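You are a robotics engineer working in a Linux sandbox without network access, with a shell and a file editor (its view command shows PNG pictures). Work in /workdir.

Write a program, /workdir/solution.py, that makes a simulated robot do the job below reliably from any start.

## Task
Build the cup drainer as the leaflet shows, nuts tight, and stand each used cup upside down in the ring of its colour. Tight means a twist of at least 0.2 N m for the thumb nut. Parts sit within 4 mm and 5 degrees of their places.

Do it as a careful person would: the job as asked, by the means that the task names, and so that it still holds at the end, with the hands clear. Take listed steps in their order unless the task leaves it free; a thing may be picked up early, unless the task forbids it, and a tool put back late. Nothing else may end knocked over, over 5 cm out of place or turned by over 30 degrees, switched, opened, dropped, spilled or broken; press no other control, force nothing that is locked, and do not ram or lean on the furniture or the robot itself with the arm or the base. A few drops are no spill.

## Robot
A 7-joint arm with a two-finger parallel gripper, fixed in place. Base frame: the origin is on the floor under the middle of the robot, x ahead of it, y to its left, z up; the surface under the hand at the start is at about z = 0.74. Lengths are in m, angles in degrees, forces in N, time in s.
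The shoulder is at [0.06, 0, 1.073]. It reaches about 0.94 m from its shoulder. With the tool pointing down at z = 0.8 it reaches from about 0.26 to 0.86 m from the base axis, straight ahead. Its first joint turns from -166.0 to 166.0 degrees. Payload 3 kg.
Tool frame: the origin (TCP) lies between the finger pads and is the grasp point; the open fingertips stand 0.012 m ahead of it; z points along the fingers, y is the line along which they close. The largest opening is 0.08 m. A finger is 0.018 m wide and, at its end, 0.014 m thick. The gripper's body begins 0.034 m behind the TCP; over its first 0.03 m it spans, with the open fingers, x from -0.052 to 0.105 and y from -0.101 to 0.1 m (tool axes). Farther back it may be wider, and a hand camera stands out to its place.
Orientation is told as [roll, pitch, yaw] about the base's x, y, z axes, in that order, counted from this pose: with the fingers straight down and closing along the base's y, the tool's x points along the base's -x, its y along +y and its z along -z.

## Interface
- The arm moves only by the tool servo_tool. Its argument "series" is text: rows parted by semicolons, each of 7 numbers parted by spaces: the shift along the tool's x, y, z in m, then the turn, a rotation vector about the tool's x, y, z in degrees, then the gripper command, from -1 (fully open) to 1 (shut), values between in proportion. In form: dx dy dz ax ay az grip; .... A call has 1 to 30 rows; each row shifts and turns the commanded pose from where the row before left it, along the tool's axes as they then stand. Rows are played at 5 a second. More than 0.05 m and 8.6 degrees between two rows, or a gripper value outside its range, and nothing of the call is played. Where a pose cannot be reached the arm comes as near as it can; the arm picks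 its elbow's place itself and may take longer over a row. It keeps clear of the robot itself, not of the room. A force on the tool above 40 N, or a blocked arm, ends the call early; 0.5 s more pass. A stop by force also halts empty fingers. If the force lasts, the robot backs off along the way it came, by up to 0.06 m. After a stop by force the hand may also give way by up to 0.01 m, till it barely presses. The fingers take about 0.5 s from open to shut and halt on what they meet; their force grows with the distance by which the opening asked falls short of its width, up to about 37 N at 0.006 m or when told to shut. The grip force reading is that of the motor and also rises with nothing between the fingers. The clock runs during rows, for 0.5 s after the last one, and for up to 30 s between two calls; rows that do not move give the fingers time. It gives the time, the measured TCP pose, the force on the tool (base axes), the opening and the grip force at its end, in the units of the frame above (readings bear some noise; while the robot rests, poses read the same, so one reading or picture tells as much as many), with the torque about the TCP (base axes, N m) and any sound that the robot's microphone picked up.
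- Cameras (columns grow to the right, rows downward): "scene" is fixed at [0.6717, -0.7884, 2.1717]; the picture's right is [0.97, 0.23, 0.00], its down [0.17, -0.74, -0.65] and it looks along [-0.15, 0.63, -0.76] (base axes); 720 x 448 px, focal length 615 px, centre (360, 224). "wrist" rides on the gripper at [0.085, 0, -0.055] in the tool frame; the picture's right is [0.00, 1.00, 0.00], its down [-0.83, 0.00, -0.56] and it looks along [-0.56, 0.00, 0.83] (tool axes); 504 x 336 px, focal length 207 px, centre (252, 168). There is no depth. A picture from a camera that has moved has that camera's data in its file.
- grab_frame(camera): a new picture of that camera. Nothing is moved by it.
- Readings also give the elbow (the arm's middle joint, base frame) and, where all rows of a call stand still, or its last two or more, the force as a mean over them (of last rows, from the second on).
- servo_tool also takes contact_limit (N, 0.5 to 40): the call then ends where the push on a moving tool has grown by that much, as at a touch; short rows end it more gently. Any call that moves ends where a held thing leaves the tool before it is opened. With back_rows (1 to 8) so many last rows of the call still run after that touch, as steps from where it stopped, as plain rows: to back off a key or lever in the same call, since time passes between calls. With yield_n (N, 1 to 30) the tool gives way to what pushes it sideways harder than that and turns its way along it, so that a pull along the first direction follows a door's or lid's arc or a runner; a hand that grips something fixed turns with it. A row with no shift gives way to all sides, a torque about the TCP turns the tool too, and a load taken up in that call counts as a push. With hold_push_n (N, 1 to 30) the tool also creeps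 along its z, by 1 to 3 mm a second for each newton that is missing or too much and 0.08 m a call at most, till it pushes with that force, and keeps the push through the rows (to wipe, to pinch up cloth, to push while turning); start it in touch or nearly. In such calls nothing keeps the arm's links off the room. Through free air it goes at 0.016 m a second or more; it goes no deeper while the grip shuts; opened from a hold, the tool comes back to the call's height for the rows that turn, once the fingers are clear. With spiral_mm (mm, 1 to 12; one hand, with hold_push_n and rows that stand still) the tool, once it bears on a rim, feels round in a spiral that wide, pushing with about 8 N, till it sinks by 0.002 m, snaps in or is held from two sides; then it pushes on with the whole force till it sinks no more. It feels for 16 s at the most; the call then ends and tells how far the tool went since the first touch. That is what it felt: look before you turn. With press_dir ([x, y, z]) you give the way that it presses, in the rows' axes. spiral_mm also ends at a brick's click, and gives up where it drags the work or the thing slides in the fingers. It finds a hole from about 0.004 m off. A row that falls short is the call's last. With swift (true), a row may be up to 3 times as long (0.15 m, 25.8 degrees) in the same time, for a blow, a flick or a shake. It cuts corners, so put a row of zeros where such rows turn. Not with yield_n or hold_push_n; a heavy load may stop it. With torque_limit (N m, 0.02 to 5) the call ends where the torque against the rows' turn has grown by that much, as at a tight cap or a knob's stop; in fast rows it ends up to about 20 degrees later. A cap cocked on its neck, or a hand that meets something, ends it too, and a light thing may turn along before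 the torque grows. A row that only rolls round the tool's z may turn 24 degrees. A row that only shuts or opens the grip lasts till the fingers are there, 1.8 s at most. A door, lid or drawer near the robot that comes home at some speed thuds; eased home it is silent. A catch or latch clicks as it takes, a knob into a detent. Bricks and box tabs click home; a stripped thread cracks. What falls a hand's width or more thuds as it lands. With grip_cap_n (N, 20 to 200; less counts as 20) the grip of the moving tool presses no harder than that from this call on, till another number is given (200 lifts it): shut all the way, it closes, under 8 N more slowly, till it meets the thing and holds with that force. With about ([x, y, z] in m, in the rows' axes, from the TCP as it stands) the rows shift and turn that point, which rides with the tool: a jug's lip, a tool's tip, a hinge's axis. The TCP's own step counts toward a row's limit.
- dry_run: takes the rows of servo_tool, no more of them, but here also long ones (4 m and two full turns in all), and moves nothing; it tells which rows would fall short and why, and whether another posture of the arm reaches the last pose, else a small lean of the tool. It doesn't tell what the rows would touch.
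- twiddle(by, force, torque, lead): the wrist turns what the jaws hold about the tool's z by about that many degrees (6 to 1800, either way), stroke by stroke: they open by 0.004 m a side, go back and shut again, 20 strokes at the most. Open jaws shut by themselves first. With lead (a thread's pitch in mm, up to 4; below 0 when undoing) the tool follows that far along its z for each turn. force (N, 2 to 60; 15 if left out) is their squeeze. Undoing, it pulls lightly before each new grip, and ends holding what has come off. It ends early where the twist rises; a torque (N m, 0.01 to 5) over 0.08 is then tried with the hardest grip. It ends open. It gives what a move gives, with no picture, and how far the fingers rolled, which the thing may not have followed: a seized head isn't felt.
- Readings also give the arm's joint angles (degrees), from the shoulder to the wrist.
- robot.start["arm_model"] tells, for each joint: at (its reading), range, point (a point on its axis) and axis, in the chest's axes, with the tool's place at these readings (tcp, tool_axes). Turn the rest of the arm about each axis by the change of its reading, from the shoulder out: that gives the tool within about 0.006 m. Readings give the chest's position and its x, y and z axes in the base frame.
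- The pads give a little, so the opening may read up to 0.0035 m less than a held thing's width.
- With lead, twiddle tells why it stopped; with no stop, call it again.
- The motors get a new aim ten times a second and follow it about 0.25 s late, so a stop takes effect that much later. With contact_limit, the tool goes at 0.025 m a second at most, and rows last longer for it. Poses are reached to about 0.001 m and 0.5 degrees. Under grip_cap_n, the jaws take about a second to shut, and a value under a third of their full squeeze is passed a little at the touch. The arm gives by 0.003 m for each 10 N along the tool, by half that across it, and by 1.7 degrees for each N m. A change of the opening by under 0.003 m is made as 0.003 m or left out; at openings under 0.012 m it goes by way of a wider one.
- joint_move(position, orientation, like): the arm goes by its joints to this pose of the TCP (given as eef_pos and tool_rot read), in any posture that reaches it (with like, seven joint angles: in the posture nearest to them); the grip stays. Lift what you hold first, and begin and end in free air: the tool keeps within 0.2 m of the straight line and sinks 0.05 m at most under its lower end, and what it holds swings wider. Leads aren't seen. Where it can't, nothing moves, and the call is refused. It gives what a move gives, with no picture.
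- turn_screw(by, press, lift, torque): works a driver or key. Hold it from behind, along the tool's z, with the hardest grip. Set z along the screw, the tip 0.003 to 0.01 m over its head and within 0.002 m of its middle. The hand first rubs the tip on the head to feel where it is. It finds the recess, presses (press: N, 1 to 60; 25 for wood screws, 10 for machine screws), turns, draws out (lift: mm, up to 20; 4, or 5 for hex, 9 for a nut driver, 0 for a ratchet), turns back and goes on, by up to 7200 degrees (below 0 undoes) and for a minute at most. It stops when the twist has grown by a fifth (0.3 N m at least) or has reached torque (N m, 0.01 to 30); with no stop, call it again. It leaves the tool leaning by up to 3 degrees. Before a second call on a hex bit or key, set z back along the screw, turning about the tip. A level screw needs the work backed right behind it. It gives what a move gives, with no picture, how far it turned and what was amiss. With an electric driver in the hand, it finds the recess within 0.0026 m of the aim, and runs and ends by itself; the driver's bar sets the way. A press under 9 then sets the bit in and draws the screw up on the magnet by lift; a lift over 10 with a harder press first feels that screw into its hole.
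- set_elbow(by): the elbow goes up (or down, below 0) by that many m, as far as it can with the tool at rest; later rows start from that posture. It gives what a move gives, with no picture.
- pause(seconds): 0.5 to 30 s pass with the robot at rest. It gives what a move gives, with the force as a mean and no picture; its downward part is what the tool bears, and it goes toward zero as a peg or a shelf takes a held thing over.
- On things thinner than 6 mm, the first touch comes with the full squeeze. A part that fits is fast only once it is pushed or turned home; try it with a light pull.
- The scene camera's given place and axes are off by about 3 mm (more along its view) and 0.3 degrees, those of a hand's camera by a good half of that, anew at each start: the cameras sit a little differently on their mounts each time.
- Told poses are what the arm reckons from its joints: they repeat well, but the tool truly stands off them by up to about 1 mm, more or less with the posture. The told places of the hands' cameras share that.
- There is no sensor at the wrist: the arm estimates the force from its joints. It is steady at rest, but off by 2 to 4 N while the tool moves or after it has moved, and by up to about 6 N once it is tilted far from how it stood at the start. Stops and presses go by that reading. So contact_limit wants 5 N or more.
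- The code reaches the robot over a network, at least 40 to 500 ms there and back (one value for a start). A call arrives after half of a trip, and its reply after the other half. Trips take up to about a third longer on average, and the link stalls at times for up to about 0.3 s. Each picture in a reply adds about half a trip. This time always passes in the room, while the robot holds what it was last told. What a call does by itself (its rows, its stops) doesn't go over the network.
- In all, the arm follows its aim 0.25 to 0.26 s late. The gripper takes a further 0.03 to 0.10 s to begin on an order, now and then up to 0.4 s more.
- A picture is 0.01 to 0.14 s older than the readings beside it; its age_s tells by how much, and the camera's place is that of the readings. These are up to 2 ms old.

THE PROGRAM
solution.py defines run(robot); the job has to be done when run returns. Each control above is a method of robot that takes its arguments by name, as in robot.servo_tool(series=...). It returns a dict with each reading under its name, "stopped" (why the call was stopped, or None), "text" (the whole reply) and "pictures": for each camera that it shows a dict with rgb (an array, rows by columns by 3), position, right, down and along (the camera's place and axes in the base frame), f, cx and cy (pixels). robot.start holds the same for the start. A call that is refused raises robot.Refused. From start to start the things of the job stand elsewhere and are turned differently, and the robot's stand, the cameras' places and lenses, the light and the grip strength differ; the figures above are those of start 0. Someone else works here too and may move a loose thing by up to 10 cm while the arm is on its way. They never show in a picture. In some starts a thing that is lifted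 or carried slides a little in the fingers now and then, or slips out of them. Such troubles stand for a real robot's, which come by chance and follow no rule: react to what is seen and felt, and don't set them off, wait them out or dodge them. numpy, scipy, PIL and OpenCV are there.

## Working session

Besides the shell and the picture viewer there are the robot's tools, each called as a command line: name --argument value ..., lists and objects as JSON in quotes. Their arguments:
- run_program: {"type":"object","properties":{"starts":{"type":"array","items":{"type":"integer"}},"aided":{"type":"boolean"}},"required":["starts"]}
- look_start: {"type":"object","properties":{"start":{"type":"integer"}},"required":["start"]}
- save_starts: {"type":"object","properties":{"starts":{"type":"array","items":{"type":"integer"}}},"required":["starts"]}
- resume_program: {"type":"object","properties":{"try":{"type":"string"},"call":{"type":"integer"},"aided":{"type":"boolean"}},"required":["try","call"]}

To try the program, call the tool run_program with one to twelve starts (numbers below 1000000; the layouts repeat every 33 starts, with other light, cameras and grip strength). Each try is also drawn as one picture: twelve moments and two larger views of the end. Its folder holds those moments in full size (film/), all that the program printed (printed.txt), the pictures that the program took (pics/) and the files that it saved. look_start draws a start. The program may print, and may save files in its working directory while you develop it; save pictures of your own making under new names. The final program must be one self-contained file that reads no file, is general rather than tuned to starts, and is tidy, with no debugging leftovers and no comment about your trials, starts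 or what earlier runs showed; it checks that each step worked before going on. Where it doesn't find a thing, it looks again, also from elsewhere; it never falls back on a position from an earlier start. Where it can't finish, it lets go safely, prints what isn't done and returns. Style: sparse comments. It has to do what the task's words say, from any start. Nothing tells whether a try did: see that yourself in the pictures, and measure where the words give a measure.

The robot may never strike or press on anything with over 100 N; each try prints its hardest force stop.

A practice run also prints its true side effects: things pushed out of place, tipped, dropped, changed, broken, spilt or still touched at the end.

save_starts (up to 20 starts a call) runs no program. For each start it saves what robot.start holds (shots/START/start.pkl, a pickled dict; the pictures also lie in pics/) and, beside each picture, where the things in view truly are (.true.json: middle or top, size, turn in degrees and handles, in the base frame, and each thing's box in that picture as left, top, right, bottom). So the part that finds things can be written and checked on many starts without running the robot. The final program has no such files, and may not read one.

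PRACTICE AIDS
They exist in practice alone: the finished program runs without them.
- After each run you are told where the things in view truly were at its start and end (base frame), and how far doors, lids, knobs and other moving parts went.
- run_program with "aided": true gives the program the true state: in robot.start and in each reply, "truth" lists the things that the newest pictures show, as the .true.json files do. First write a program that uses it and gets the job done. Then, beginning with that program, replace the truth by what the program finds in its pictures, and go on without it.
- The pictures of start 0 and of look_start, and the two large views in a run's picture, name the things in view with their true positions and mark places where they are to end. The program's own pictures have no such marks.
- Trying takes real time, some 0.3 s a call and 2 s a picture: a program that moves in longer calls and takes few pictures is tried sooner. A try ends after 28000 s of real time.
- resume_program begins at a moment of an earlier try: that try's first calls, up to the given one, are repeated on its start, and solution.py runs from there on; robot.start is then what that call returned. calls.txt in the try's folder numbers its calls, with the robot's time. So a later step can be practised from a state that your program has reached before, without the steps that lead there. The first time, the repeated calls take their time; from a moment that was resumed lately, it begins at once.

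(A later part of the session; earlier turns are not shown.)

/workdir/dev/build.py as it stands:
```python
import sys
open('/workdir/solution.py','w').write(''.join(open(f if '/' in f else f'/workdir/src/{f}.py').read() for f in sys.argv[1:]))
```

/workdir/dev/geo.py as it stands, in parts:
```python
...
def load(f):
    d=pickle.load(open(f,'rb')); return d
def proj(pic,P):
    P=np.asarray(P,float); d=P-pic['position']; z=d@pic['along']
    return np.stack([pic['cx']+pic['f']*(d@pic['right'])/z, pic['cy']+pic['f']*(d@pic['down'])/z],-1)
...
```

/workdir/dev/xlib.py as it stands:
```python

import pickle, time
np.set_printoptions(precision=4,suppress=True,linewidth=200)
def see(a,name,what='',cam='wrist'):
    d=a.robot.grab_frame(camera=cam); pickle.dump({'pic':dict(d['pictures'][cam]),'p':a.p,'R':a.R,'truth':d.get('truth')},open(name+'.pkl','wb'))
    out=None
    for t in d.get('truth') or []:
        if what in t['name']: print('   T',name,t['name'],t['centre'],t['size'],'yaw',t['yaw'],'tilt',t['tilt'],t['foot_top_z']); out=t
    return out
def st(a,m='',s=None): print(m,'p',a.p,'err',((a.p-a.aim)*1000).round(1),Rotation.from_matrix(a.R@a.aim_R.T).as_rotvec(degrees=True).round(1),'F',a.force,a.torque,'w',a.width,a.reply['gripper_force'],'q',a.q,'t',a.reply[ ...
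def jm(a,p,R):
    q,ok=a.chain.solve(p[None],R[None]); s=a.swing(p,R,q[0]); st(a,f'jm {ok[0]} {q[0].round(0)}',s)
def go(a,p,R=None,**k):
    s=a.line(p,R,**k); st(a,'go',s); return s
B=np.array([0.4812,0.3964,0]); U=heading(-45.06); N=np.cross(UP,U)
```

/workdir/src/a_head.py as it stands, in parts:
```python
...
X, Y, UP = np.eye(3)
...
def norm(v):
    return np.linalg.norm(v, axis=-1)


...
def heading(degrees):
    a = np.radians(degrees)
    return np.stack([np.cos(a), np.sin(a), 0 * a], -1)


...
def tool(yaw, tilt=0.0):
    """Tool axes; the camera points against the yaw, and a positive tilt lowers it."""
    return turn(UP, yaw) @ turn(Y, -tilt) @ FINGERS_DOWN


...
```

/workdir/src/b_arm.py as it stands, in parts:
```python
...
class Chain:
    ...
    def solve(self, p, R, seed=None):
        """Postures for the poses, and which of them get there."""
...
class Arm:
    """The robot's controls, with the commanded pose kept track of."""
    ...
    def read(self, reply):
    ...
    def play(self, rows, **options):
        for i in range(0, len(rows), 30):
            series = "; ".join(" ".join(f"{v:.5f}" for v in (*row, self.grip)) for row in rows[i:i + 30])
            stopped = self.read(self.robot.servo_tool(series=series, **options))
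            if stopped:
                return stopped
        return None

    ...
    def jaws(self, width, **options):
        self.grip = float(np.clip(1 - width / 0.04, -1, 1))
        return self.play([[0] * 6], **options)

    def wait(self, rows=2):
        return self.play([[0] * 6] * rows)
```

```bash
cd /workdir; cut -c1-230 runs/012_start3/printed.txt | head -24; cat runs/010_start3/printed.txt | cut -c1-500 | tail -30
```

```text
go p [0.5806 0.2961 0.999 ] err [ -0.9   0.2 -21. ] [0. 0. 0.] F [ 1.3  1.2 -0.3] [-0.17  0.17 -0.08] w 0.0402 0.0 q [  93.    92.4 -107.8  106.6   87.8  108.   119. ] t 359.4 
jm True [  30.   14.   -0.  114.    0.   52. -105.] p [0.5814 0.2956 0.9796] err [-0.1 -0.3 -0.4] [-0.1  0.1  0.2] F [ 2.2 -0.6  0.8] [ 0.13  0.3  -0.01] w 0.0402 0.0 q [  29.4   14.5    0.2  113.5   -0.1   52.2 -105.5] t 365.6 
go p [0.5818 0.2959 0.9107] err [0.3 0.  0.7] [-0.1  0.1  0.1] F [ 2.   1.9 -1. ] [-0.08  0.27  0.03] w 0.0402 0.1 q [  28.9   20.6    0.7  115.9   -0.4   43.7 -105.3] t 367.8 
go p [0.5814 0.2959 0.8937] err [-0.1  0.   0.2] [-0.1  0.1  0.1] F [ 1.1  0.8 -0.1] [-0.03  0.21  0.09] w 0.0402 0.0 q [  28.8   22.3    0.8  116.2   -0.5   41.7 -105.2] t 369.1 
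shut p [0.5813 0.2958 0.8938] err [-0.2 -0.1  0.3] [-0.2  0.2  0.1] F [0.99 0.53 0.12] [-0.36  0.55  0.07] w 0.0273 43.1 q [  28.8   22.3    0.8  116.2   -0.5   41.8 -105.2] t 371.3 
   T n0 thumb nut [0.639, 0.274, 0.757] [0.027, 0.027, 0.015] yaw 152.0 tilt 0 [0.75, 0.765]
   T n0 thumb nut [0.581, 0.296, 0.884] [0.027, 0.027, 0.015] yaw -90.0 tilt 0 [0.877, 0.892]
[0.2, 0.0, 134.5] p [0.5812 0.2958 0.8938] err [-0.3 -0.1  0.3] [-0.1  0.1 -0.5] F [ 1.49  1.   -0.09] [-0.17  0.47  0.3 ] w 0.0273 43.0 q [  28.9   22.2    0.7  116.3   -0.5   41.7 -104.6] t 372.8 
[0.2, 0.0, 133.4] p [0.5813 0.2958 0.8937] err [-0.2 -0.1  0.2] [-0.1  0.1 -1.6] F [1.67 1.08 0.51] [0.35 0.   0.18] w 0.0273 42.8 q [  29.    22.2    0.6  116.3   -0.4   41.6 -103.6] t 374.1 
[0.1, 0.0, 132.4] p [0.5812 0.2959 0.8937] err [-0.3  0.   0.2] [-0.1  0.1 -2.6] F [1.95 0.81 1.23] [0.2  0.1  0.29] w 0.0273 43.0 q [  29.1   22.2    0.5  116.4   -0.3   41.5 -102.7] t 375.4 
[0.1, 0.0, 131.4] p [0.5812 0.2959 0.8937] err [-0.3  0.   0.2] [-0.1  0.1 -3.6] F [1.77 0.69 1.01] [0.22 0.05 0.18] w 0.0273 43.0 q [  29.3   22.2    0.3  116.4   -0.2   41.5 -101.7] t 376.6 
[0.0, 0.0, 130.3] p [0.5812 0.2959 0.8936] err [-0.3  0.   0.1] [ 0.   0.  -4.7] F [1.42 1.09 1.55] [-0.28  0.54  0.1 ] w 0.0273 42.9 q [  29.4   22.2    0.2  116.5   -0.1   41.3 -100.6] t 377.9 
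[-0.1, 0.0, 129.4] p [0.5812 0.2959 0.8936] err [-0.3  0.   0.1] [ 0.1 -0.1 -5.6] F [1.36 1.24 1.66] [-0.16  0.36  0.18] w 0.0273 43.1 q [ 29.5  22.2   0.1 116.5   0.   41.2 -99.8] t 379.2 
[-0.1, 0.0, 128.2] p [0.5812 0.296  0.8936] err [-0.3  0.1  0.1] [ 0.1 -0.1 -6.8] F [1.33 0.9  1.97] [-0.13  0.38  0.02] w 0.0273 43.2 q [ 29.7  22.2  -0.1 116.5   0.1  41.2 -98.7] t 380.5 
[-0.2, 0.0, 127.3] p [0.5812 0.296  0.8936] err [-0.3  0.1  0.1] [ 0.1 -0.2 -7.7] F [1.42 0.98 1.51] [-0.2   0.49 -0.04] w 0.0273 42.8 q [ 29.8  22.1  -0.2 116.6   0.1  41.1 -97.9] t 381.8 
   T n1 thumb nut [0.639, 0.274, 0.757] [0.027, 0.027, 0.015] yaw 152.0 tilt 0 [0.75, 0.765]
   T n1 thumb nut [0.581, 0.296, 0.884] [0.027, 0.027, 0.015] yaw -92.0 tilt 0 [0.877, 0.892]
go p [0.5819 0.2959 0.9997] err [ 0.4  0.  -0.3] [-0.1  0.1 -0. ] F [1.4 1.9 1.4] [-0.13  0.17 -0.02] w 0.0423 0.0 q [ 29.   12.9   0.6 112.6  -0.2  54.3 -97.5] t 384.9 
jm True [ 56. -20.   0. 143.   0.  57.  -9.] p [0.2996 0.3502 1.0497] err [-0.4  0.2 -0.3] [0.  0.  0.1] F [1.  0.8 0.9] [ 0.    0.17 -0.08] w 0.0801 0.1 q [ 53.3 -19.9   2.2 143.1   0.9  56.8 -10.2] t 388.9 
Traceback (most recent call last):
STOP stopped in row 5: the force on the tool changed by as much as was asked; the commanded pose now lies on the row's line, as far along as the tool got
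go [0.5816 0.2961 0.906 ] err [ 0.  -0.5  5.8] [-0.1  0.1  0. ] F [1.4, 1.3, 1.2] [0.02, 0.23, 0.16] w 0.027 t 164.1
  settle [0.5817 0.2957 0.9118] [-0.3, 0.3, 44.8] [1.3, 1.3, 1.1] [0.01, 0.23, 0.16] 0.027 42.8
   T thumb nut [0.639, 0.274, 0.757] yaw 152.0 tilt 0 [0.75, 0.765]
   T thumb nut [0.582, 0.297, 0.899] yaw -11.0 tilt 2 [0.891, 0.908]
time_s: 166.8 | eef_pos: [0.581, 0.2958, 0.9098] | tool_rot: [-0.1, -0.2, -15.3] | contact_force: [2.3, 1.1, 1.6] | ft_torque: [0.01, 0.34, 0.1] | grip_width: 0.027 | gripper_force: 43.0 | joints allow a turn about the tool's z of: [110.0, -290.0]
   T thumb nut [0.639, 0.274, 0.757] yaw 152.0 tilt 0 [0.75, 0.765]
   T thumb nut [0.581, 0.296, 0.897] yaw -71.0 tilt 2 [0.889, 0.905]
grip 0.10000000000000009 0.036 0.0 [2.0, 1.6, 1.6]
grip 1.0 0.0267 43.0 [3.1, -1.6, 0.9]
time_s: 172.0 | eef_pos: [0.5818, 0.2952, 0.91] | tool_rot: [-0.4, -0.3, -15.1] | contact_force: [1.6, -4.1, 4.5] | ft_torque: [0.05, 0.27, -0.06] | grip_width: 0.0267 | gripper_force: 42.9 | joints allow a turn about the tool's z of: [110.0, -290.0]
   T thumb nut [0.639, 0.274, 0.757] yaw 152.0 tilt 0 [0.75, 0.765]
   T thumb nut [0.581, 0.296, 0.892] yaw -131.0 tilt 0 [0.884, 0.899]
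grip 0.10000000000000009 0.0366 0.1 [1.7, -0.4, 0.4]
grip 1.0 0.0267 43.2 [2.4, -0.2, 1.9]
time_s: 178.1 | eef_pos: [0.5818, 0.2951, 0.9077] | tool_rot: [-0.5, -0.2, -15.2] | contact_force: [2.5, -0.7, 2.8] | ft_torque: [-0.16, 0.38, 0.03] | grip_width: 0.0267 | gripper_force: 42.8 | joints allow a turn about the tool's z of: [110.0, -290.0]
   T thumb nut [0.639, 0.274, 0.757] yaw 152.0 tilt 0 [0.75, 0.765]
   T thumb nut [0.581, 0.296, 0.891] yaw 169.0 tilt 0 [0.884, 0.899]
grip 0.10000000000000009 0.0366 0.1 [2.2, 2.6, 0.8]
grip 1.0 0.0267 43.0 [2.0, -1.2, 1.3]
time_s: 210.9 | eef_pos: [0.5816, 0.2952, 0.9058] | tool_rot: [-0.6, 0.2, 44.3] | contact_force: [2.0, 0.3, 2.5] | mean force: [1.96, 0.42, 2.63] | ft_torque: [0.05, 0.29, 0.06] | grip_width: 0.0417 | gripper_force: 0.0 | fingers rolled: 360.0 | strokes: 4
   T thumb nut [0.639, 0.274, 0.757] yaw 152.0 tilt 0 [0.75, 0.765]
   T thumb nut [0.581, 0.296, 0.89] yaw 166.0 tilt 0 [0.883, 0.898]
time_s: 241.0 | eef_pos: [0.5813, 0.2952, 0.905] | tool_rot: [-1.2, 0.2, 44.2] | contact_force: [1.7, 0.7, -0.2] | mean force: [1.75, 1.0, -0.02] | ft_torque: [0.01, 0.27, 0.03] | grip_width: 0.042 | gripper_force: 0.1 | fingers rolled: 360.0 | strokes: 4
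   T thumb nut [0.639, 0.274, 0.757] yaw 152.0 tilt 0 [0.75, 0.765]
   T thumb nut [0.581, 0.296, 0.889] yaw 165.0 tilt 0 [0.881, 0.896]
time_s: 271.1 | eef_pos: [0.5815, 0.2953, 0.9042] | tool_rot: [-1.4, 0.8, 44.3] | contact_force: [1.1, 0.4, 2.7] | mean force: [0.99, 0.53, 2.81] | ft_torque: [0.09, 0.17, 0.13] | grip_width: 0.042 | gripper_force: 0.0 | fingers rolled: 360.0 | strokes: 4
   T thumb nut [0.639, 0.274, 0.757] yaw 152.0 tilt 0 [0.75, 0.765]
   T thumb nut [0.581, 0.296, 0.888] yaw 165.0 tilt 0 [0.88, 0.895]
```

```bash
cd /workdir; cat > dev/x1.py <<'E'
def brief(d): print(' | '.join(l for l in d['text'].split('\n') if not l.startswith(('chest','elbow','joint angles'))), d['stopped'])
def run(robot):
    a=Arm(robot); a.grip=0.
    r=B+U*0.142
    go(a,r+UP*0.96)
    jm(a,r+UP*0.98,tool(135)); a.jaws(0.042)
    go(a,r+UP*0.91); go(a,r+UP*0.8985,contact_limit=6); see(a,'n0','nut')
    for tq in (0.3,):
        d=robot.twiddle(by=180,lead=1.25,torque=tq); a.read(d); brief(d); see(a,'n1','nut'); a.aim,a.aim_R=a.p,a.R
    go(a,r+UP*0.905,tool(150)); go(a,r+UP*0.8935,contact_limit=6); a.jaws(0); a.wait(); st(a,'shut')
    for i in range(3):
        a.play([[0,0,0,0,0,5.]]*2); st(a,str(a.reply['tool_rot'])); see(a,'n2','nut')
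    a.jaws(0.042); a.aim,a.aim_R=a.p,a.R
    for lim in (0.2,0.3,0.4,0.6):
        go(a,r+UP*0.8935,tool(155)); a.jaws(0); a.wait(); st(a,'shut')
        s=a.play([[0,0,0,0,0,2.]]*15,torque_limit=lim); st(a,str(a.reply['tool_rot']),s); see(a,'n3','nut')
        a.jaws(0.042); a.aim,a.aim_R=a.p,a.R
    go(a,r+UP*0.8935,tool(120)); a.jaws(0); a.wait(); st(a,'shut')
    for i in range(8):
        a.play([[0,0,0,0,0,-1.5]]); st(a,str(a.reply['tool_rot']))
    see(a,'n4','nut')
    a.jaws(0.042)
    for rr in (0.36,0.40,0.44,0.48):
      for z in (0.8,0.9,1.0):
        for tilt,yaw in ((42,0),(-55,180),(0,0)):
            p=heading(45.)*rr+UP*z; R=tool(45+yaw,tilt)
            sh=a.R.T@(p-a.p); tw=Rotation.from_matrix(a.R.T@R).as_rotvec(degrees=True)
            d=robot.dry_run(series=' '.join(f'{v:.4f}' for v in (*sh,*tw,0)))
            print(rr,z,tilt,yaw,a.chain.solve(p[None],R[None]),d['text'][:400])
E
python dev/build.py a_head b_arm dev/xlib.py dev/x1.py
```

```text
(no output)
```

resume_program --try "011_start3" --call 188 --aided true

```text
start 3: the program ran to its end; ended at 440 s after 92 calls; force stops 0; side effects: none; picture: runs/013_start3/film.png
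truly, at the start (base frame, m): catch beaker middle [0.632, 0.442, 0.775], turned -157.0 degrees; drain hopper middle [0.397, 0.304, 0.765], turned -44.0 degrees; spacer tube middle [0.532, 0.165, 0.777], turned -55.0 degrees; spacer tube middle [0.684, 0.186, 0.777], turned 48.0 degrees; used orange cup middle [0.308, 0.548, 0.78], turned -140.0 degrees; used teal cup middle [0.442, 0.617, 0.78], turned -94.0 degrees; used green cup middle [0.214, 0.458, 0.78], turned 122.0 degrees; thumb nut middle [0.639, 0.274, 0.757], turned 152.0 degrees; thumb nut middle [0.591, 0.135, 0.747], turned -44.0 degrees
truly, at the end (base frame, m): catch beaker middle [0.48, 0.396, 0.795], turned -157.0 degrees; drain hopper middle [0.48, 0.397, 0.86], turned -45.0 degrees; spacer tube middle [0.581, 0.296, 0.797], turned -11.0 degrees; spacer tube middle [0.38, 0.496, 0.797], turned 90.0 degrees; used orange cup middle [0.308, 0.548, 0.78], turned -140.0 degrees; used teal cup middle [0.442, 0.617, 0.78], turned -94.0 degrees; used green cup middle [0.214, 0.458, 0.78], turned 122.0 degrees; thumb nut middle [0.639, 0.274, 0.757], turned 152.0 degrees; thumb nut middle [0.581, 0.296, 0.884], turned -105.0 degrees; peg board middle [0.67, 0.278, 0.753], turned -38.0 degrees; red mailer left inner wall middle [0.666, 0.105, 0.741], turned to 0.0 degrees (shut 90.0, open 0.0); red mailer left wall top middle [0.689, 0.082, 0.741], turned to 0.0 degrees (shut 90.0, open 0.0); red mailer left back ear middle [0.778, 0.113, 0.741], turned to 0.0 degrees (shut 90.0, open 0.0); red mailer left outer wall middle [0.712, 0.059, 0.741], turned to -0.0 degrees (shut 90.0, open 0.0); red mailer left lid wing middle [0.847, 0.166, 0.741], turned to 0.0 degrees (shut 90.0, open 0.0); drainer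 leaflet middle [0.701, 0.618, 0.873], turned -44.0 degrees
truly, parts that move: red mailer left inner wall turns from 90 (shut) to 0 (open) degrees: 0 at the start, 0 to 0 on the way, 0 at the end; red mailer left wall top turns from 90 (shut) to 0 (open) degrees: 0 at the start, 0 to 0 on the way, 0 at the end; red mailer left back ear turns from 90 (shut) to 0 (open) degrees: 0 at the start, 0 to 0 on the way, 0 at the end; red mailer left outer wall turns from 90 (shut) to 0 (open) degrees: -0 at the start, -0 to -0 on the way, -0 at the end; red mailer left lid wing turns from 90 (shut) to 0 (open) degrees: 0 at the start, 0 to 0 on the way, 0 at the end
st pose from here; it does with the tool turned by [6.0, 6.0, 12.0] degrees about the base axes)
0.44 0.8 0 0 (array([[ 51.0912,  12.3857,   0.0042, 155.1326,   0.0053,  12.478 ,   6.0942]]), array([ True])) every row is in reach
0.44 0.9 42 0 (array([[ 50.321 ,   3.0829,   7.8642, 167.    ,  14.6105, -26.    ,  -2.0086]]), array([False])) every row is in reach
0.44 0.9 -55 180 (array([[  59.8006,    9.7734,   -0.6365,  167.    ,   12.6756,  -26.    , -178.3741]]), array([False])) every row is in reach
0.44 0.9 0 0 (array([[ 51.0924,  -6.4682,   0.003 , 156.0586,   0.0057,  30.4059,   6.0943]]), array([ True])) every row is in reach
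0.44 1.0 42 0 (array([[ -0.0247, -28.8248,  34.5185, 167.    , -72.236 , -22.0948,  71.5551]]), array([False])) every row is in reach
0.44 1.0 -55 180 (array([[   6.9614,  -27.4878,   42.8167,  167.    ,  -16.324 ,  -26.    , -150.4629]]), array([False])) every row is in reach
0.44 1.0 0 0 (array([[ 51.0919, -20.109 ,   0.003 , 151.3688,   0.0052,  48.7365,   6.0949]]), array([ True])) every row is in reach
0.48 0.8 42 0 (array([[ 73.827 ,  29.6749, -19.1269, 162.9163,   1.077 , -26.    ,  14.5054]]), array([False])) every row is in reach
0.48 0.8 -55 180 (array([[  91.8514,   37.5201,  -31.3999,  167.    ,    3.6758,  -26.    , -154.0973]]), array([False])) would fall short: row 1 (row 1: joint 5 at its end (1 is at the shoulder); short by 0.014 m and 6.0 degrees; no clear posture reaches the last pose from here; it does with the tool turned by [6.0, 6.0, 12.0] degrees about the base axes)
0.48 0.8 0 0 (array([[ 50.5381,  16.1554,   0.0033, 147.9463,   0.0037,  15.8946,   5.5419]]), array([ True])) every row is in reach
0.48 0.9 42 0 (array([[ 68.1203,   7.2213, -12.696 , 167.    ,   9.8542, -26.    ,   0.9641]]), array([False])) every row is in reach
0.48 0.9 -55 180 (array([[  72.7428,   13.0776,  -16.2341,  167.    ,    8.6002,  -26.    , -174.8972]]), array([False])) every row is in reach
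0.48 0.9 0 0 (array([[ 50.5389,  -0.5793,   0.0027, 148.7932,   0.0047,  31.7824,   5.5416]]), array([ True])) every row is in reach
0.48 1.0 42 0 (array([[ 19.284 , -19.0001,  24.9259, 167.    , -29.0087, -14.9647,  32.0031]]), array([False])) every row is in reach
0.48 1.0 -55 180 (array([[  21.794 ,  -11.1447,   33.6371,  167.    ,    7.4987,  -26.    , -175.2712]]), array([False])) every row is in reach
0.48 1.0 0 0 (array([[ 50.5386, -12.9846,   0.0026, 144.4715,   0.0045,  48.5094,   5.542 ]]), array([ True])) every row is in reach
```

```bash
cd /workdir; cut -c1-520 runs/013_start3/printed.txt | grep -v "0.639, 0.274"
```

```text
go p [0.5813 0.2942 0.9597] err [-0.2 -1.7 -0.3] [0. 0. 0.] F [ 1.8  1.4 -0.5] [-0.2   0.31  0.01] w 0.0402 0.1 q [  93.1   98.7 -106.8  108.7   93.8  108.8  118.9] t 359.1 
jm True [  30.   14.   -0.  114.    0.   52. -105.] p [0.5817 0.2955 0.9801] err [ 0.2 -0.4  0.1] [-0.1  0.1 -0.1] F [0.9 0.3 0.7] [-0.03  0.14  0.02] w 0.0402 0.1 q [  29.3   14.4    0.2  113.6   -0.1   52.2 -105.3] t 365.3 
go p [0.5817 0.2955 0.9096] err [ 0.2 -0.4 -0.4] [-0.1  0.2 -0.2] F [ 1.7  3.  -0.6] [-0.25  0.22  0.1 ] w 0.0402 0.0 q [  28.8   20.7    0.7  116.    -0.3   43.6 -105.1] t 367.5 
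go p [0.5814 0.2957 0.8981] err [-0.1 -0.2 -0.4] [-0.1  0.2 -0.2] F [1.6 2.6 0.5] [-0.15  0.3   0.02] w 0.0402 0.0 q [  28.7   21.8    0.8  116.2   -0.4   42.2 -105. ] t 368.7 
   T n0 thumb nut [0.581, 0.296, 0.884] [0.027, 0.027, 0.015] yaw -90.0 tilt 0 [0.877, 0.892]
time_s: 381.8 | eef_pos: [0.5813, 0.2957, 0.8984] | tool_rot: [0.0, -0.2, 116.6] | contact_force: [0.7, 0.2, 3.6] | mean force: [0.74, 0.1, 3.6] | ft_torque: [0.06, 0.22, -0.04] | grip_width: 0.0429 | gripper_force: 0.2 | fingers rolled: 17.0 | strokes: 2 | stopped: the twist at the wrist rose to the torque asked for the twist at the wrist rose to the torque asked for
   T n1 thumb nut [0.581, 0.296, 0.884] [0.027, 0.027, 0.015] yaw -91.0 tilt 0 [0.877, 0.892]
go p [0.5814 0.2963 0.9052] err [-0.1  0.4  0.2] [-0.1 -0.  -0. ] F [ 1.4 -0.2  2. ] [ 0.09  0.4  -0.12] w 0.0429 0.0 q [  25.3   21.1    4.5  116.2   -2.5   42.9 -118.7] t 383.8 
go p [0.5814 0.296  0.8936] err [-0.1  0.1  0.1] [-0.1  0.1 -0.2] F [1.  0.3 2.6] [-0.04  0.17  0.06] w 0.0429 0.1 q [  25.3   22.3    4.5  116.3   -2.7   41.5 -118.4] t 384.9 
shut p [0.5811 0.2956 0.8935] err [-0.4 -0.3  0. ] [-0.2  0.1 -0.2] F [-0.41 -1.41  2.79] [-0.11  0.09 -0.07] w 0.0267 42.9 q [  25.2   22.3    4.5  116.4   -2.7   41.6 -118.4] t 387.1 
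[0.4, 0.0, 141.0] p [0.5816 0.2954 0.8935] err [ 0.1 -0.5  0. ] [-0.3  0.2 -9. ] F [ 1.  -4.1  1. ] [0.25 0.23 0.39] w 0.0267 42.9 q [  26.4   22.4    3.3  116.1   -2.1   41.9 -110. ] t 388.1 
   T n2 thumb nut [0.581, 0.296, 0.884] [0.027, 0.027, 0.015] yaw -97.0 tilt 0 [0.877, 0.892]
[0.4, 0.2, 131.1] p [0.5814 0.2957 0.8934] err [-0.1 -0.2 -0.1] [ -0.4   0.1 -18.9] F [-0.1 -2.5 -0.2] [-0.02  0.27  0.53] w 0.027 42.9 q [  27.8   22.4    1.8  116.2   -1.5   41.8 -100.5] t 389.4 
   T n2 thumb nut [0.581, 0.296, 0.884] [0.027, 0.027, 0.015] yaw -104.0 tilt 0 [0.877, 0.892]
[0.2, 0.0, 120.6] p [0.581  0.2961 0.8936] err [-0.5  0.2  0.1] [ -0.1   0.1 -29.4] F [-0.1 -1.2  1.2] [-0.21  0.51  0.19] w 0.0273 43.4 q [ 29.2  22.3   0.5 116.3  -0.3  41.6 -90.8] t 390.7 
   T n2 thumb nut [0.581, 0.296, 0.884] [0.027, 0.027, 0.015] yaw -104.0 tilt 0 [0.877, 0.892]
go p [0.5821 0.2961 0.8934] err [ 0.6  0.2 -0.1] [-0.1 -0.4 -0.3] F [2.3 1.9 2.2] [-0.08  0.25 -0.07] w 0.0423 0.0 q [  23.3   22.4    6.5  116.5   -4.1   41.  -122.3] t 394.1 
shut p [0.5816 0.2954 0.8934] err [ 0.1 -0.5 -0.1] [-0.2 -0.2 -0.4] F [ 0.01 -0.69  2.62] [ 0.33  0.07 -0.07] w 0.0273 42.8 q [  23.3   22.3    6.4  116.5   -4.2   41.2 -122.2] t 396.3 
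[0.0, 0.1, 154.1] p [0.5817 0.2953 0.8933] err [ 0.2 -0.6 -0.2] [-0.  -0.1 -0.9] F [2.9 1.8 0.8] [ 0.19  0.14 -0.13] w 0.0273 42.4 q [  23.2   22.4    6.5  116.5   -3.9   41.3 -121.9] t 397.3 stopped in row 2: the torque grew by the amount asked; the commanded pose is now the measured one
   T n3 thumb nut [0.581, 0.296, 0.884] [0.027, 0.027, 0.015] yaw -104.0 tilt 0 [0.877, 0.892]
go p [0.5817 0.296  0.8935] err [0.2 0.1 0. ] [-0.1 -0.   0.3] F [1.  2.2 1. ] [-0.23  0.18 -0.06] w 0.0423 0.1 q [  23.    22.4    6.7  116.4   -4.1   41.4 -123. ] t 399.4 
shut p [0.5816 0.2955 0.8935] err [ 0.1 -0.4  0. ] [-0.1 -0.   0.4] F [0.8  1.34 1.81] [ 0.08 -0.02  0.05] w 0.0273 42.8 q [  23.    22.4    6.7  116.4   -4.1   41.4 -123.1] t 401.6 
[0.2, 0.1, 154.6] p [0.5816 0.2955 0.8935] err [ 0.1 -0.4  0. ] [-0.2 -0.  -0.4] F [0.5 0.9 1. ] [ 0.2  -0.03 -0.11] w 0.0273 43.8 q [  23.    22.4    6.7  116.4   -4.1   41.5 -122.3] t 402.7 stopped in row 2: the torque grew by the amount asked; the commanded pose is now the measured one
   T n3 thumb nut [0.581, 0.296, 0.884] [0.027, 0.027, 0.015] yaw -104.0 tilt 0 [0.877, 0.892]
go p [0.5816 0.2955 0.8935] err [ 0.1 -0.4  0. ] [-0.2 -0.  -0.2] F [0.7 1.  0.7] [-0.09  0.19 -0.02] w 0.0423 0.0 q [  23.    22.4    6.7  116.4   -4.1   41.5 -122.5] t 404.9 
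shut p [0.5816 0.2955 0.8934] err [ 0.1 -0.4 -0.1] [-0.2 -0.   0.2] F [0.62 0.35 1.16] [ 0.27 -0.04  0.1 ] w 0.0273 42.4 q [  22.9   22.4    6.8  116.4   -4.2   41.5 -122.8] t 407.0 
[0.0, 0.0, 133.7] p [0.5813 0.2959 0.8934] err [-0.2  0.  -0.1] [  0.    0.  -21.3] F [-0.3 -0.4  3.9] [ 0.23  0.04 -0.03] w 0.0267 43.2 q [  25.7   22.3    3.9  116.5   -2.2   41.3 -102.6] t 410.6 stopped in row 12: the torque grew by the amount asked; the commanded pose is now the measured one
   T n3 thumb nut [0.581, 0.296, 0.884] [0.027, 0.027, 0.015] yaw -105.0 tilt 0 [0.877, 0.892]
go p [0.5812 0.2962 0.8936] err [-0.3  0.3  0.1] [-0.  -0.1  0. ] F [ 0.  -0.7  0. ] [ 0.22  0.22 -0.05] w 0.0417 0.0 q [  22.1   22.4    7.7  116.5   -4.6   41.4 -122.3] t 413.3 
shut p [0.5808 0.2957 0.8936] err [-0.7 -0.2  0.1] [-0.1 -0.   0.3] F [-1.39 -3.05  0.69] [ 0.5  -0.01  0.06] w 0.0273 43.3 q [  22.1   22.4    7.7  116.5   -4.7   41.5 -122.5] t 416.0 
[0.0, -0.1, 131.7] p [0.581  0.296  0.8936] err [-0.5  0.1  0.1] [  0.1   0.1 -23.3] F [1.  2.3 1.1] [ 0.11 -0.05  0.1 ] w 0.0267 42.8 q [  25.1   22.3    4.6  116.5   -2.5   41.3 -100.5] t 420.2 stopped in row 13: the torque grew by the amount asked; the commanded pose is now the measured one
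   T n3 thumb nut [0.581, 0.296, 0.884] [0.027, 0.027, 0.015] yaw -105.0 tilt 0 [0.877, 0.892]
go p [0.5811 0.2957 0.8936] err [-0.4 -0.2  0.1] [ 0.1  0.  -0.2] F [ 1.8  2.  -1.1] [-0.02  0.32 -0.02] w 0.0417 0.1 q [ 26.7  22.2   2.9 116.5  -1.5  41.3 -89.2] t 422.6 
shut p [0.5813 0.2958 0.8936] err [-0.2 -0.1  0.1] [ 0.1 -0.  -0.1] F [ 2.03  1.71 -0.24] [-0.2   0.7  -0.04] w 0.0273 42.8 q [ 26.7  22.2   2.9 116.5  -1.6  41.2 -89.3] t 425.3 
[0.0, -0.1, 120.8] p [0.5816 0.2956 0.8933] err [ 0.1 -0.3 -0.2] [0.1 0.1 0.8] F [ 2.9  2.2 -0.2] [-0.2   0.58 -0.31] w 0.0273 42.9 q [ 26.5  22.2   3.1 116.5  -1.7  41.3 -90.2] t 426.1 
[0.0, 0.0, 122.3] p [0.5816 0.2956 0.8933] err [ 0.1 -0.3 -0.2] [0.  0.  2.3] F [2.6 2.1 0.1] [-0.08  0.56 -0.29] w 0.0273 42.9 q [ 26.3  22.2   3.3 116.5  -1.8  41.3 -91.5] t 427.1 
[-0.1, 0.0, 123.9] p [0.5816 0.2955 0.8932] err [ 0.1 -0.4 -0.3] [ 0.1 -0.1  3.9] F [2.5 2.8 0.7] [-0.14  0.44 -0.23] w 0.0273 42.7 q [ 26.   22.2   3.6 116.5  -2.   41.3 -93. ] t 428.0 
[0.0, 0.0, 125.5] p [0.5816 0.2955 0.8932] err [ 0.1 -0.4 -0.3] [0.  0.  5.5] F [1.4 2.1 0.9] [ 0.04  0.   -0.24] w 0.0273 42.2 q [ 25.8  22.3   3.9 116.5  -2.2  41.3 -94.5] t 428.9 
[0.0, 0.0, 127.0] p [0.5816 0.2955 0.8932] err [ 0.1 -0.4 -0.3] [0. 0. 7.] F [1.9 2.4 1. ] [-0.17  0.43 -0.26] w 0.0273 42.0 q [ 25.5  22.3   4.2 116.5  -2.3  41.3 -95.9] t 429.7 
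[0.0, 0.0, 128.4] p [0.5816 0.2955 0.8932] err [ 0.1 -0.4 -0.3] [0.  0.  8.4] F [-0.9  0.6  1.8] [ 0.16 -0.01 -0.14] w 0.027 41.4 q [ 25.2  22.3   4.4 116.5  -2.5  41.3 -97.3] t 430.6 
[0.0, 0.0, 130.1] p [0.5816 0.2955 0.8932] err [ 0.1 -0.4 -0.3] [ 0.   0.  10.1] F [-0.7  0.7  2.5] [-0.1   0.38 -0.07] w 0.027 40.6 q [ 24.9  22.3   4.7 116.5  -2.6  41.3 -98.8] t 431.4 
[0.0, 0.0, 131.9] p [0.5816 0.2955 0.8932] err [ 0.1 -0.4 -0.3] [ 0.   0.  11.9] F [2.  2.8 0.7] [-0.25  0.35 -0.04] w 0.027 40.8 q [  24.6   22.3    5.   116.5   -2.8   41.3 -100.4] t 432.4 
   T n4 thumb nut [0.581, 0.296, 0.884] [0.027, 0.027, 0.015] yaw -105.0 tilt 0 [0.877, 0.892]
0.36 0.8 42 0 (array([[ 75.2675,  27.0512, -12.2012, 167.    ,   7.8808, -26.    ,  14.6092]]), array([False])) every row is in reach
0.36 0.8 -55 180 (array([[  85.5543,   34.4862,  -15.8348,  167.    ,   10.6734,  -26.    , -157.9015]]), array([False])) would fall short: row 1 (row 1: joint 5 at its end (1 is at the shoulder); short by 0.034 m and 11.0 degrees; no clear posture reaches the last pose from here; it does with the tool turned by [6.0, 6.0, 12.0] degrees about the base axes)
0.36 0.8 0 0 (array([[ 52.6161,   5.1322,   0.0026, 167.    ,   0.0199,   6.0841,   7.6028]]), array([False])) every row is in reach
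0.36 0.9 42 0 (array([[ -9.5951, -42.6003,  60.9252, 167.    , -44.5643, -26.    ,  63.2922]]), array([False])) every row is in reach
0.36 0.9 -55 180 (array([[ -15.4516,  -29.984 ,   88.6669,  167.    ,    2.9404,  -26.    , -141.8246]]), array([False])) would fall short: row 1 (row 1: joint 4, 5 at its end (1 is at the shoulder); short by 0.01 m and 3.0 degrees; no clear posture reaches the last pose from here; it does with the tool turned by [-12.0, 3.0, -9.0] degrees about the base axes)
0.36 0.9 0 0 (array([[ 52.5767, -20.2106,   0.0469, 167.    ,   0.0376,  30.332 ,   7.5916]]), array([False])) every row is in reach
0.36 1.0 42 0 (array([[ 47.4114, -92.    , -51.2145, 167.    , -68.6402,  45.5565,  28.2431]]), array([False])) would fall short: row 1 (row 1: joint 4 at its end (1 is at the shoulder); short by 0.044 m and 12.0 degrees; another posture of the arm reaches the last pose)
0.36 1.0 -55 180 (array([[ 13.9257, -64.0653,  19.9826, 167.    , -85.2528, -26.    , -92.9113]]), array([False])) every row is in reach
0.36 1.0 0 0 (array([[ 52.6104, -36.5817,   0.0039, 164.1982,   0.0068,  52.3798,   7.6125]]), array([ True])) every row is in reach
0.4 0.8 42 0 (array([[ 79.0094,  28.3366, -19.1141, 167.    ,   4.2745, -26.    ,  16.4914]]), array([False])) every row is in reach
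0.4 0.8 -55 180 (array([[  93.2911,   37.2898,  -25.7438,  167.    ,    7.8356,  -26.    , -153.0821]]), array([False])) would fall short: row 1 (row 1: joint 5 at its end (1 is at the shoulder); short by 0.033 m and 11.0 degrees; no clear posture reaches the last pose from here; it does with the tool turned by [6.0, 6.0, 12.0] degrees about the base axes)
0.4 0.8 0 0 (array([[ 51.7665,   8.7334,   0.0055, 162.0991,   0.0082,   9.1638,   6.7678]]), array([ True])) every row is in reach
0.4 0.9 42 0 (array([[ 34.0704,  -4.4926,  26.7189, 167.    ,  14.4291, -26.    ,   1.51  ]]), array([False])) every row is in reach
0.4 0.9 -55 180 (array([[  37.1014,    5.9085,   25.5784,  167.    ,   17.0119,  -26.    , -180.8048]]), array([False])) every row is in reach
0.4 0.9 0 0 (array([[ 51.7683, -12.8601,   0.0034, 163.1348,   0.0069,  29.7216,   6.7692]]), array([ True])) every row is in reach
0.4 1.0 42 0 (array([[  38.2986,  -30.3291,   -3.9001,  167.    , -109.0985,   -5.5491,  100.3571]]), array([ True])) every row is in reach
0.4 1.0 -55 180 (array([[   1.2532,  -48.4205,   39.9436,  167.    ,  -50.5194,  -26.    , -117.6091]]), array([False])) every row is in reach
0.4 1.0 0 0 (array([[ 51.7674, -27.8799,   0.0034, 157.9437,   0.006 ,  49.9325,   6.77  ]]), array([ True])) every row is in reach
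0.44 0.8 42 0 (array([[ 78.2651,  28.7165, -21.2221, 167.    ,   2.0235, -26.    ,  16.27  ]]), array([False])) every row is in reach
0.44 0.8 -55 180 (array([[  94.8292,   38.3786,  -30.683 ,  167.    ,    5.3676,  -26.    , -151.9749]]), array([False])) would fall short: row 1 (row 1: joint 5 at its end (1 is at the shoulder); short by 0.026 m and 9.0 degrees; no clear posture reaches the last pose from here; it does with the tool turned by [6.0, 6.0, 12.0] degrees about the base axes)
0.44 0.8 0 0 (array([[ 51.0912,  12.3857,   0.0042, 155.1326,   0.0053,  12.478 ,   6.0942]]), array([ True])) every row is in reach
0.44 0.9 42 0 (array([[ 50.321 ,   3.0829,   7.8642, 167.    ,  14.6105, -26.    ,  -2.0086]]), array([False])) every row is in reach
0.44 0.9 -55 180 (array([[  59.8006,    9.7734,   -0.6365,  167.    ,   12.6756,  -26.    , -178.3741]]), array([False])) every row is in reach
0.44 0.9 0 0 (array([[ 51.0924,  -6.4682,   0.003 , 156.0586,   0.0057,  30.4059,   6.0943]]), array([ True])) every row is in reach
0.44 1.0 42 0 (array([[ -0.0247, -28.8248,  34.5185, 167.    , -72.236 , -22.0948,  71.5551]]), array([False])) every row is in reach
0.44 1.0 -55 180 (array([[   6.9614,  -27.4878,   42.8167,  167.    ,  -16.324 ,  -26.    , -150.4629]]), array([False])) every row is in reach
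0.44 1.0 0 0 (array([[ 51.0919, -20.109 ,   0.003 , 151.3688,   0.0052,  48.7365,   6.0949]]), array([ True])) every row is in reach
0.48 0.8 42 0 (array([[ 73.827 ,  29.6749, -19.1269, 162.9163,   1.077 , -26.    ,  14.5054]]), array([False])) every row is in reach
0.48 0.8 -55 180 (array([[  91.8514,   37.5201,  -31.3999,  167.    ,    3.6758,  -26.    , -154.0973]]), array([False])) would fall short: row 1 (row 1: joint 5 at its end (1 is at the shoulder); short by 0.014 m and 6.0 degrees; no clear posture reaches the last pose from here; it does with the tool turned by [6.0, 6.0, 12.0] degrees about the base axes)
0.48 0.8 0 0 (array([[ 50.5381,  16.1554,   0.0033, 147.9463,   0.0037,  15.8946,   5.5419]]), array([ True])) every row is in reach
0.48 0.9 42 0 (array([[ 68.1203,   7.2213, -12.696 , 167.    ,   9.8542, -26.    ,   0.9641]]), array([False])) every row is in reach
0.48 0.9 -55 180 (array([[  72.7428,   13.0776,  -16.2341,  167.    ,    8.6002,  -26.    , -174.8972]]), array([False])) every row is in reach
0.48 0.9 0 0 (array([[ 50.5389,  -0.5793,   0.0027, 148.7932,   0.0047,  31.7824,   5.5416]]), array([ True])) every row is in reach
0.48 1.0 42 0 (array([[ 19.284 , -19.0001,  24.9259, 167.    , -29.0087, -14.9647,  32.0031]]), array([False])) every row is in reach
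0.48 1.0 -55 180 (array([[  21.794 ,  -11.1447,   33.6371,  167.    ,    7.4987,  -26.    , -175.2712]]), array([False])) every row is in reach
0.48 1.0 0 0 (array([[ 50.5386, -12.9846,   0.0026, 144.4715,   0.0045,  48.5094,   5.542 ]]), array([ True])) every row is in reach
```

```bash
cd /workdir; python - <<'E'
import pickle,numpy as np,glob,cv2
def tab(rgb):
    f=np.log(cv2.GaussianBlur(rgb.astype(np.float32),(0,0),1)[::3,::3].reshape(-1,3)+4); c=f[:,[0,2]]-f[:,[1]]
    m=np.array([-0.25,-0.25])
    for w in (0.18,0.14,0.1,0.08):
        k=np.linalg.norm(c-m,axis=1)<w; m=np.median(c[k],0)
    return m.round(2),np.exp(np.percentile(f[k,1],[10,50,90])).round(),k.mean().round(2)
for f in sorted(glob.glob('runs/005_start3/*.pkl')): print(f[-7:],*tab(pickle.load(open(f,'rb'))['pic']['rgb']))
for s in range(33):
    d=pickle.load(open(f'shots/{s}/start.pkl','rb'))['pictures']
    print(s,*tab(d['scene']['rgb']),'|',*tab(d['wrist']['rgb']))
E
```

```text
/b0.pkl [-0.17 -0.24] [116. 150. 163.] 0.38
/b1.pkl [-0.16 -0.24] [116. 152. 167.] 0.26
/b2.pkl [-0.17 -0.24] [106. 151. 163.] 0.29
/b3.pkl [-0.17 -0.25] [ 94. 126. 138.] 0.27
/c0.pkl [-0.18 -0.25] [ 80. 140. 154.] 0.28
/c1.pkl [-0.17 -0.24] [ 92. 128. 148.] 0.23
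/h0.pkl [-0.16 -0.24] [106. 146. 159.] 0.34
/h1.pkl [-0.17 -0.24] [111. 147. 163.] 0.48
/h2.pkl [-0.17 -0.24] [ 97. 139. 151.] 0.42
/h3.pkl [-0.17 -0.24] [ 96. 127. 140.] 0.34
/h4.pkl [-0.17 -0.25] [ 89. 139. 149.] 0.32
/k0.pkl [-0.17 -0.25] [ 92. 131. 143.] 0.41
/n0.pkl [-0.17 -0.25] [ 99. 140. 157.] 0.43
/r0.pkl [-0.17 -0.25] [ 98. 127. 139.] 0.26
/r1.pkl [-0.17 -0.25] [ 95. 141. 155.] 0.3
/s0.pkl [-0.17 -0.24] [107. 131. 142.] 0.32
ene.pkl [-0.15 -0.26] [106. 142. 152.] 0.17
0 [-0.16 -0.23] [126. 161. 178.] 0.12 | [-0.17 -0.22] [125. 154. 172.] 0.19
1 [-0.18 -0.18] [111. 148. 157.] 0.21 | [-0.11 -0.2 ] [102. 138. 148.] 0.2
2 [-0.2  -0.22] [116. 149. 163.] 0.18 | [-0.17 -0.23] [131. 154. 168.] 0.18
3 [-0.15 -0.26] [107. 141. 152.] 0.17 | [-0.17 -0.25] [118. 148. 159.] 0.22
4 [-0.23 -0.14] [128. 158. 174.] 0.15 | [-0.19 -0.17] [122. 150. 162.] 0.2
5 [-0.2 -0.2] [ 97. 130. 146.] 0.18 | [-0.18 -0.21] [112. 148. 173.] 0.1
6 [-0.2  -0.22] [ 93. 125. 137.] 0.19 | [-0.22 -0.24] [ 98. 127. 139.] 0.14
7 [-0.21 -0.14] [ 96. 120. 133.] 0.18 | [-0.23 -0.14] [ 94. 114. 128.] 0.17
8 [-0.21 -0.19] [109. 151. 172.] 0.14 | [-0.13 -0.26] [124. 159. 190.] 0.21
9 [-0.13 -0.24] [115. 149. 168.] 0.16 | [-0.14 -0.23] [127. 151. 176.] 0.2
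10 [-0.23 -0.11] [ 97. 128. 142.] 0.2 | [-0.24 -0.07] [112. 140. 153.] 0.19
11 [-0.16 -0.17] [131. 175. 186.] 0.19 | [-0.15 -0.21] [129. 164. 181.] 0.22
12 [-0.12 -0.25] [ 90. 126. 156.] 0.21 | [-0.08 -0.23] [107. 135. 144.] 0.18
13 [-0.21 -0.18] [116. 147. 163.] 0.16 | [-0.2  -0.18] [111. 145. 171.] 0.1
14 [-0.18 -0.2 ] [101. 133. 147.] 0.13 | [-0.13 -0.23] [133. 164. 183.] 0.1
15 [-0.24 -0.16] [ 90. 121. 132.] 0.18 | [-0.21 -0.19] [ 84. 111. 121.] 0.24
16 [-0.16 -0.17] [113. 146. 160.] 0.16 | [-0.17 -0.16] [105. 145. 157.] 0.16
17 [-0.18 -0.22] [ 85. 110. 123.] 0.2 | [-0.17 -0.22] [ 94. 131. 140.] 0.12
18 [-0.24 -0.15] [ 98. 131. 154.] 0.2 | [-0.24 -0.17] [ 71. 107. 124.] 0.08
19 [-0.2  -0.12] [117. 147. 157.] 0.09 | [-0.2  -0.11] [110. 137. 147.] 0.22
20 [-0.2  -0.18] [ 97. 132. 146.] 0.18 | [-0.19 -0.18] [103. 155. 168.] 0.17
21 [-0.21 -0.12] [120. 148. 162.] 0.18 | [-0.2  -0.13] [117. 154. 174.] 0.18
22 [-0.17 -0.23] [123. 150. 164.] 0.18 | [-0.14 -0.23] [117. 159. 171.] 0.19
23 [-0.19 -0.16] [ 94. 132. 147.] 0.18 | [-0.24 -0.18] [ 98. 133. 154.] 0.21
24 [-0.13 -0.22] [107. 133. 145.] 0.19 | [-0.18 -0.2 ] [105. 136. 146.] 0.19
25 [-0.17 -0.26] [103. 135. 144.] 0.2 | [-0.15 -0.27] [106. 135. 144.] 0.28
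26 [-0.17 -0.21] [ 93. 141. 155.] 0.1 | [-0.19 -0.18] [107. 144. 162.] 0.08
27 [-0.18 -0.17] [108. 146. 167.] 0.18 | [-0.2  -0.17] [121. 147. 158.] 0.23
28 [-0.15 -0.25] [105. 141. 155.] 0.16 | [-0.16 -0.21] [116. 145. 157.] 0.15
29 [-0.22 -0.13] [ 87. 116. 127.] 0.11 | [-0.25 -0.11] [ 96. 118. 128.] 0.14
30 [-0.23 -0.21] [108. 143. 157.] 0.21 | [-0.18 -0.24] [106. 133. 152.] 0.2
31 [-0.19 -0.12] [121. 156. 178.] 0.11 | [-0.18 -0.22] [127. 169. 181.] 0.15
32 [-0.17 -0.2 ] [ 89. 118. 136.] 0.18 | [-0.12 -0.22] [ 96. 128. 146.] 0.16
```

```bash
cd /workdir; cat > dev/col.py <<'E'
import pickle,numpy as np,glob,cv2,json,sys
sys.path.insert(0,'dev'); from geo import *
def feat(rgb):
    f=np.log(cv2.GaussianBlur(rgb.astype(np.float32),(0,0),0.6)+4); c=f[...,[0,2]]-f[...,[1]]
    m=np.array([-0.19,-0.2])
    for w in (0.16,0.12,0.08):
        k=np.linalg.norm(c-m,axis=-1)<w; m=np.median(c[k],0)
    return np.dstack([c-m,f.max(2)-np.median(f[k][:,1])])
S={}
rng=np.random.default_rng(0)
for s in range(33):
    d=pickle.load(open(f'shots/{s}/start.pkl','rb'))['pictures']
    for cam in ('scene','wrist'):
        F=feat(d[cam]['rgb'])
        for t in json.load(open(f'shots/{s}/pics/000_{cam}.true.json'))['things']:
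            if t['tilt']: continue
            c=np.array(t['centre']); n=t['name']
            if 'hopper' in n:
                a=np.radians(t['yaw']); u=np.array([np.cos(a),np.sin(a),0]); c[2]=0.782; v=np.cross([0,0,1],u)
                L=[('hop',c+u*x+v*y) for x in (-.155,-.13,.13,.155) for y in (-.015,.015)]
                c[2]=0.79
                for k,nm in zip((-1,0,1),'ABC'):
                    L+=[('ring'+nm,c+u*k*0.082+0.039*(u*np.cos(b)+v*np.sin(b))) for b in np.arange(0,6.28,0.5)]
            else:
                L=[(n,c+rng.uniform(-1,1,3)*np.array(t['size'])*0.2) for i in range(20)]
            for n,p in L:
                u=proj(d[cam],p).astype(int)
                if 0<=u[0]<F.shape[1] and 0<=u[1]<(F.shape[0] if cam=='scene' else 215): S.setdefault(n,[]).append(F[u[1],u[0]])
for n,v in S.items():
    v=np.array(v); print(n,len(v),*[np.percentile(v[:,i],[5,25,50,75,95]).round(2) for i in range(3)])
F=feat(pickle.load(open('runs/005_start3/n0.pkl','rb'))['pic']['rgb'])
for n,(x,y) in dict(wood=(280,40),wood2=(330,20),peg=(190,140),peg2=(290,200),mailer=(60,200),leaflet=(440,280),rod=(295,125),rodtop=(335,170),shadow=(300,160)).items(): print(n,F[y,x].round(2))
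F=feat(pickle.load(open('runs/005_start3/c1.pkl','rb'))['pic']['rgb']); print('floor',F[100,420],F[20,100])
E
python dev/col.py
```

```text
Traceback (most recent call last):
  File "/workdir/dev/col.py", line 16, in <module>
    if t['tilt']: continue
       ~^^^^^^^^
KeyError: 'tilt'
```

```bash
cd /workdir; sed -i "s/if t\['tilt'\]: continue/if t.get('tilt',1) or 'mailer' in t['name']: continue/" dev/col.py; python dev/col.py
```

```text
catch beaker 1020 [0.12 0.14 0.15 0.16 0.18] [0.12 0.14 0.15 0.16 0.18] [-0.69 -0.33  0.06  0.16  0.31]
hop 458 [0.09 0.17 0.19 0.2  0.27] [-0.07  0.13  0.14  0.15  0.18] [0.09 0.41 0.48 0.53 0.6 ]
ringA 701 [0.18 0.34 0.53 0.7  1.01] [-0.24 -0.03  0.05  0.11  0.15] [-0.19  0.11  0.26  0.36  0.51]
ringB 734 [-0.52 -0.22 -0.05  0.09  0.25] [-0.03  0.15  0.17  0.19  0.21] [-0.48 -0.16 -0.    0.16  0.35]
ringC 775 [-0.17 -0.04  0.03  0.1   0.17] [-0.59 -0.28 -0.14 -0.    0.12] [-0.35 -0.02  0.13  0.25  0.45]
spacer tube 1887 [0.03 0.1  0.14 0.18 0.25] [-0.04  0.05  0.09  0.12  0.15] [-1.36 -1.24 -1.18 -1.09 -0.39]
used orange cup 1030 [0.34 0.72 0.85 1.23 1.57] [-1.35 -0.72 -0.39 -0.22  0.11] [-0.71 -0.35  0.    0.12  0.3 ]
used teal cup 981 [-1.81 -0.89 -0.62 -0.27  0.16] [0.13 0.16 0.18 0.21 0.27] [-1.14 -0.52 -0.28 -0.13  0.33]
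used green cup 1089 [-0.32 -0.21 -0.07 -0.    0.15] [-1.47 -0.89 -0.46 -0.26  0.1 ] [-1.08 -0.77 -0.22 -0.04  0.3 ]
thumb nut 1950 [0.03 0.15 0.17 0.18 0.2 ] [0.01 0.14 0.16 0.18 0.19] [-1.65 -1.03 -0.77 -0.69 -0.48]
peg board 240 [0.02 0.25 0.3  0.33 0.35] [-0.16 -0.11 -0.09 -0.06  0.01] [-1.02  0.04  0.37  0.42  0.48]
drainer leaflet 39 [0.13 0.19 0.2  0.23 0.31] [-0.03  0.08  0.12  0.14  0.15] [-0.1   0.22  0.4   0.44  0.47]
wood [ 0.48 -0.17  0.09]
wood2 [ 0.44 -0.18  0.21]
peg [ 0.31 -0.08  0.37]
peg2 [ 0.35 -0.18  0.34]
mailer [1.09 0.09 0.32]
leaflet [0.25 0.08 0.16]
rod [ 0.4  -0.15 -0.22]
rodtop [ 0.19  0.16 -0.14]
shadow [ 0.   -0.   -0.35]
floor [ 0.2420311   0.08677673 -0.06951141] [ 0.25215483  0.11229944 -0.16048098]
```

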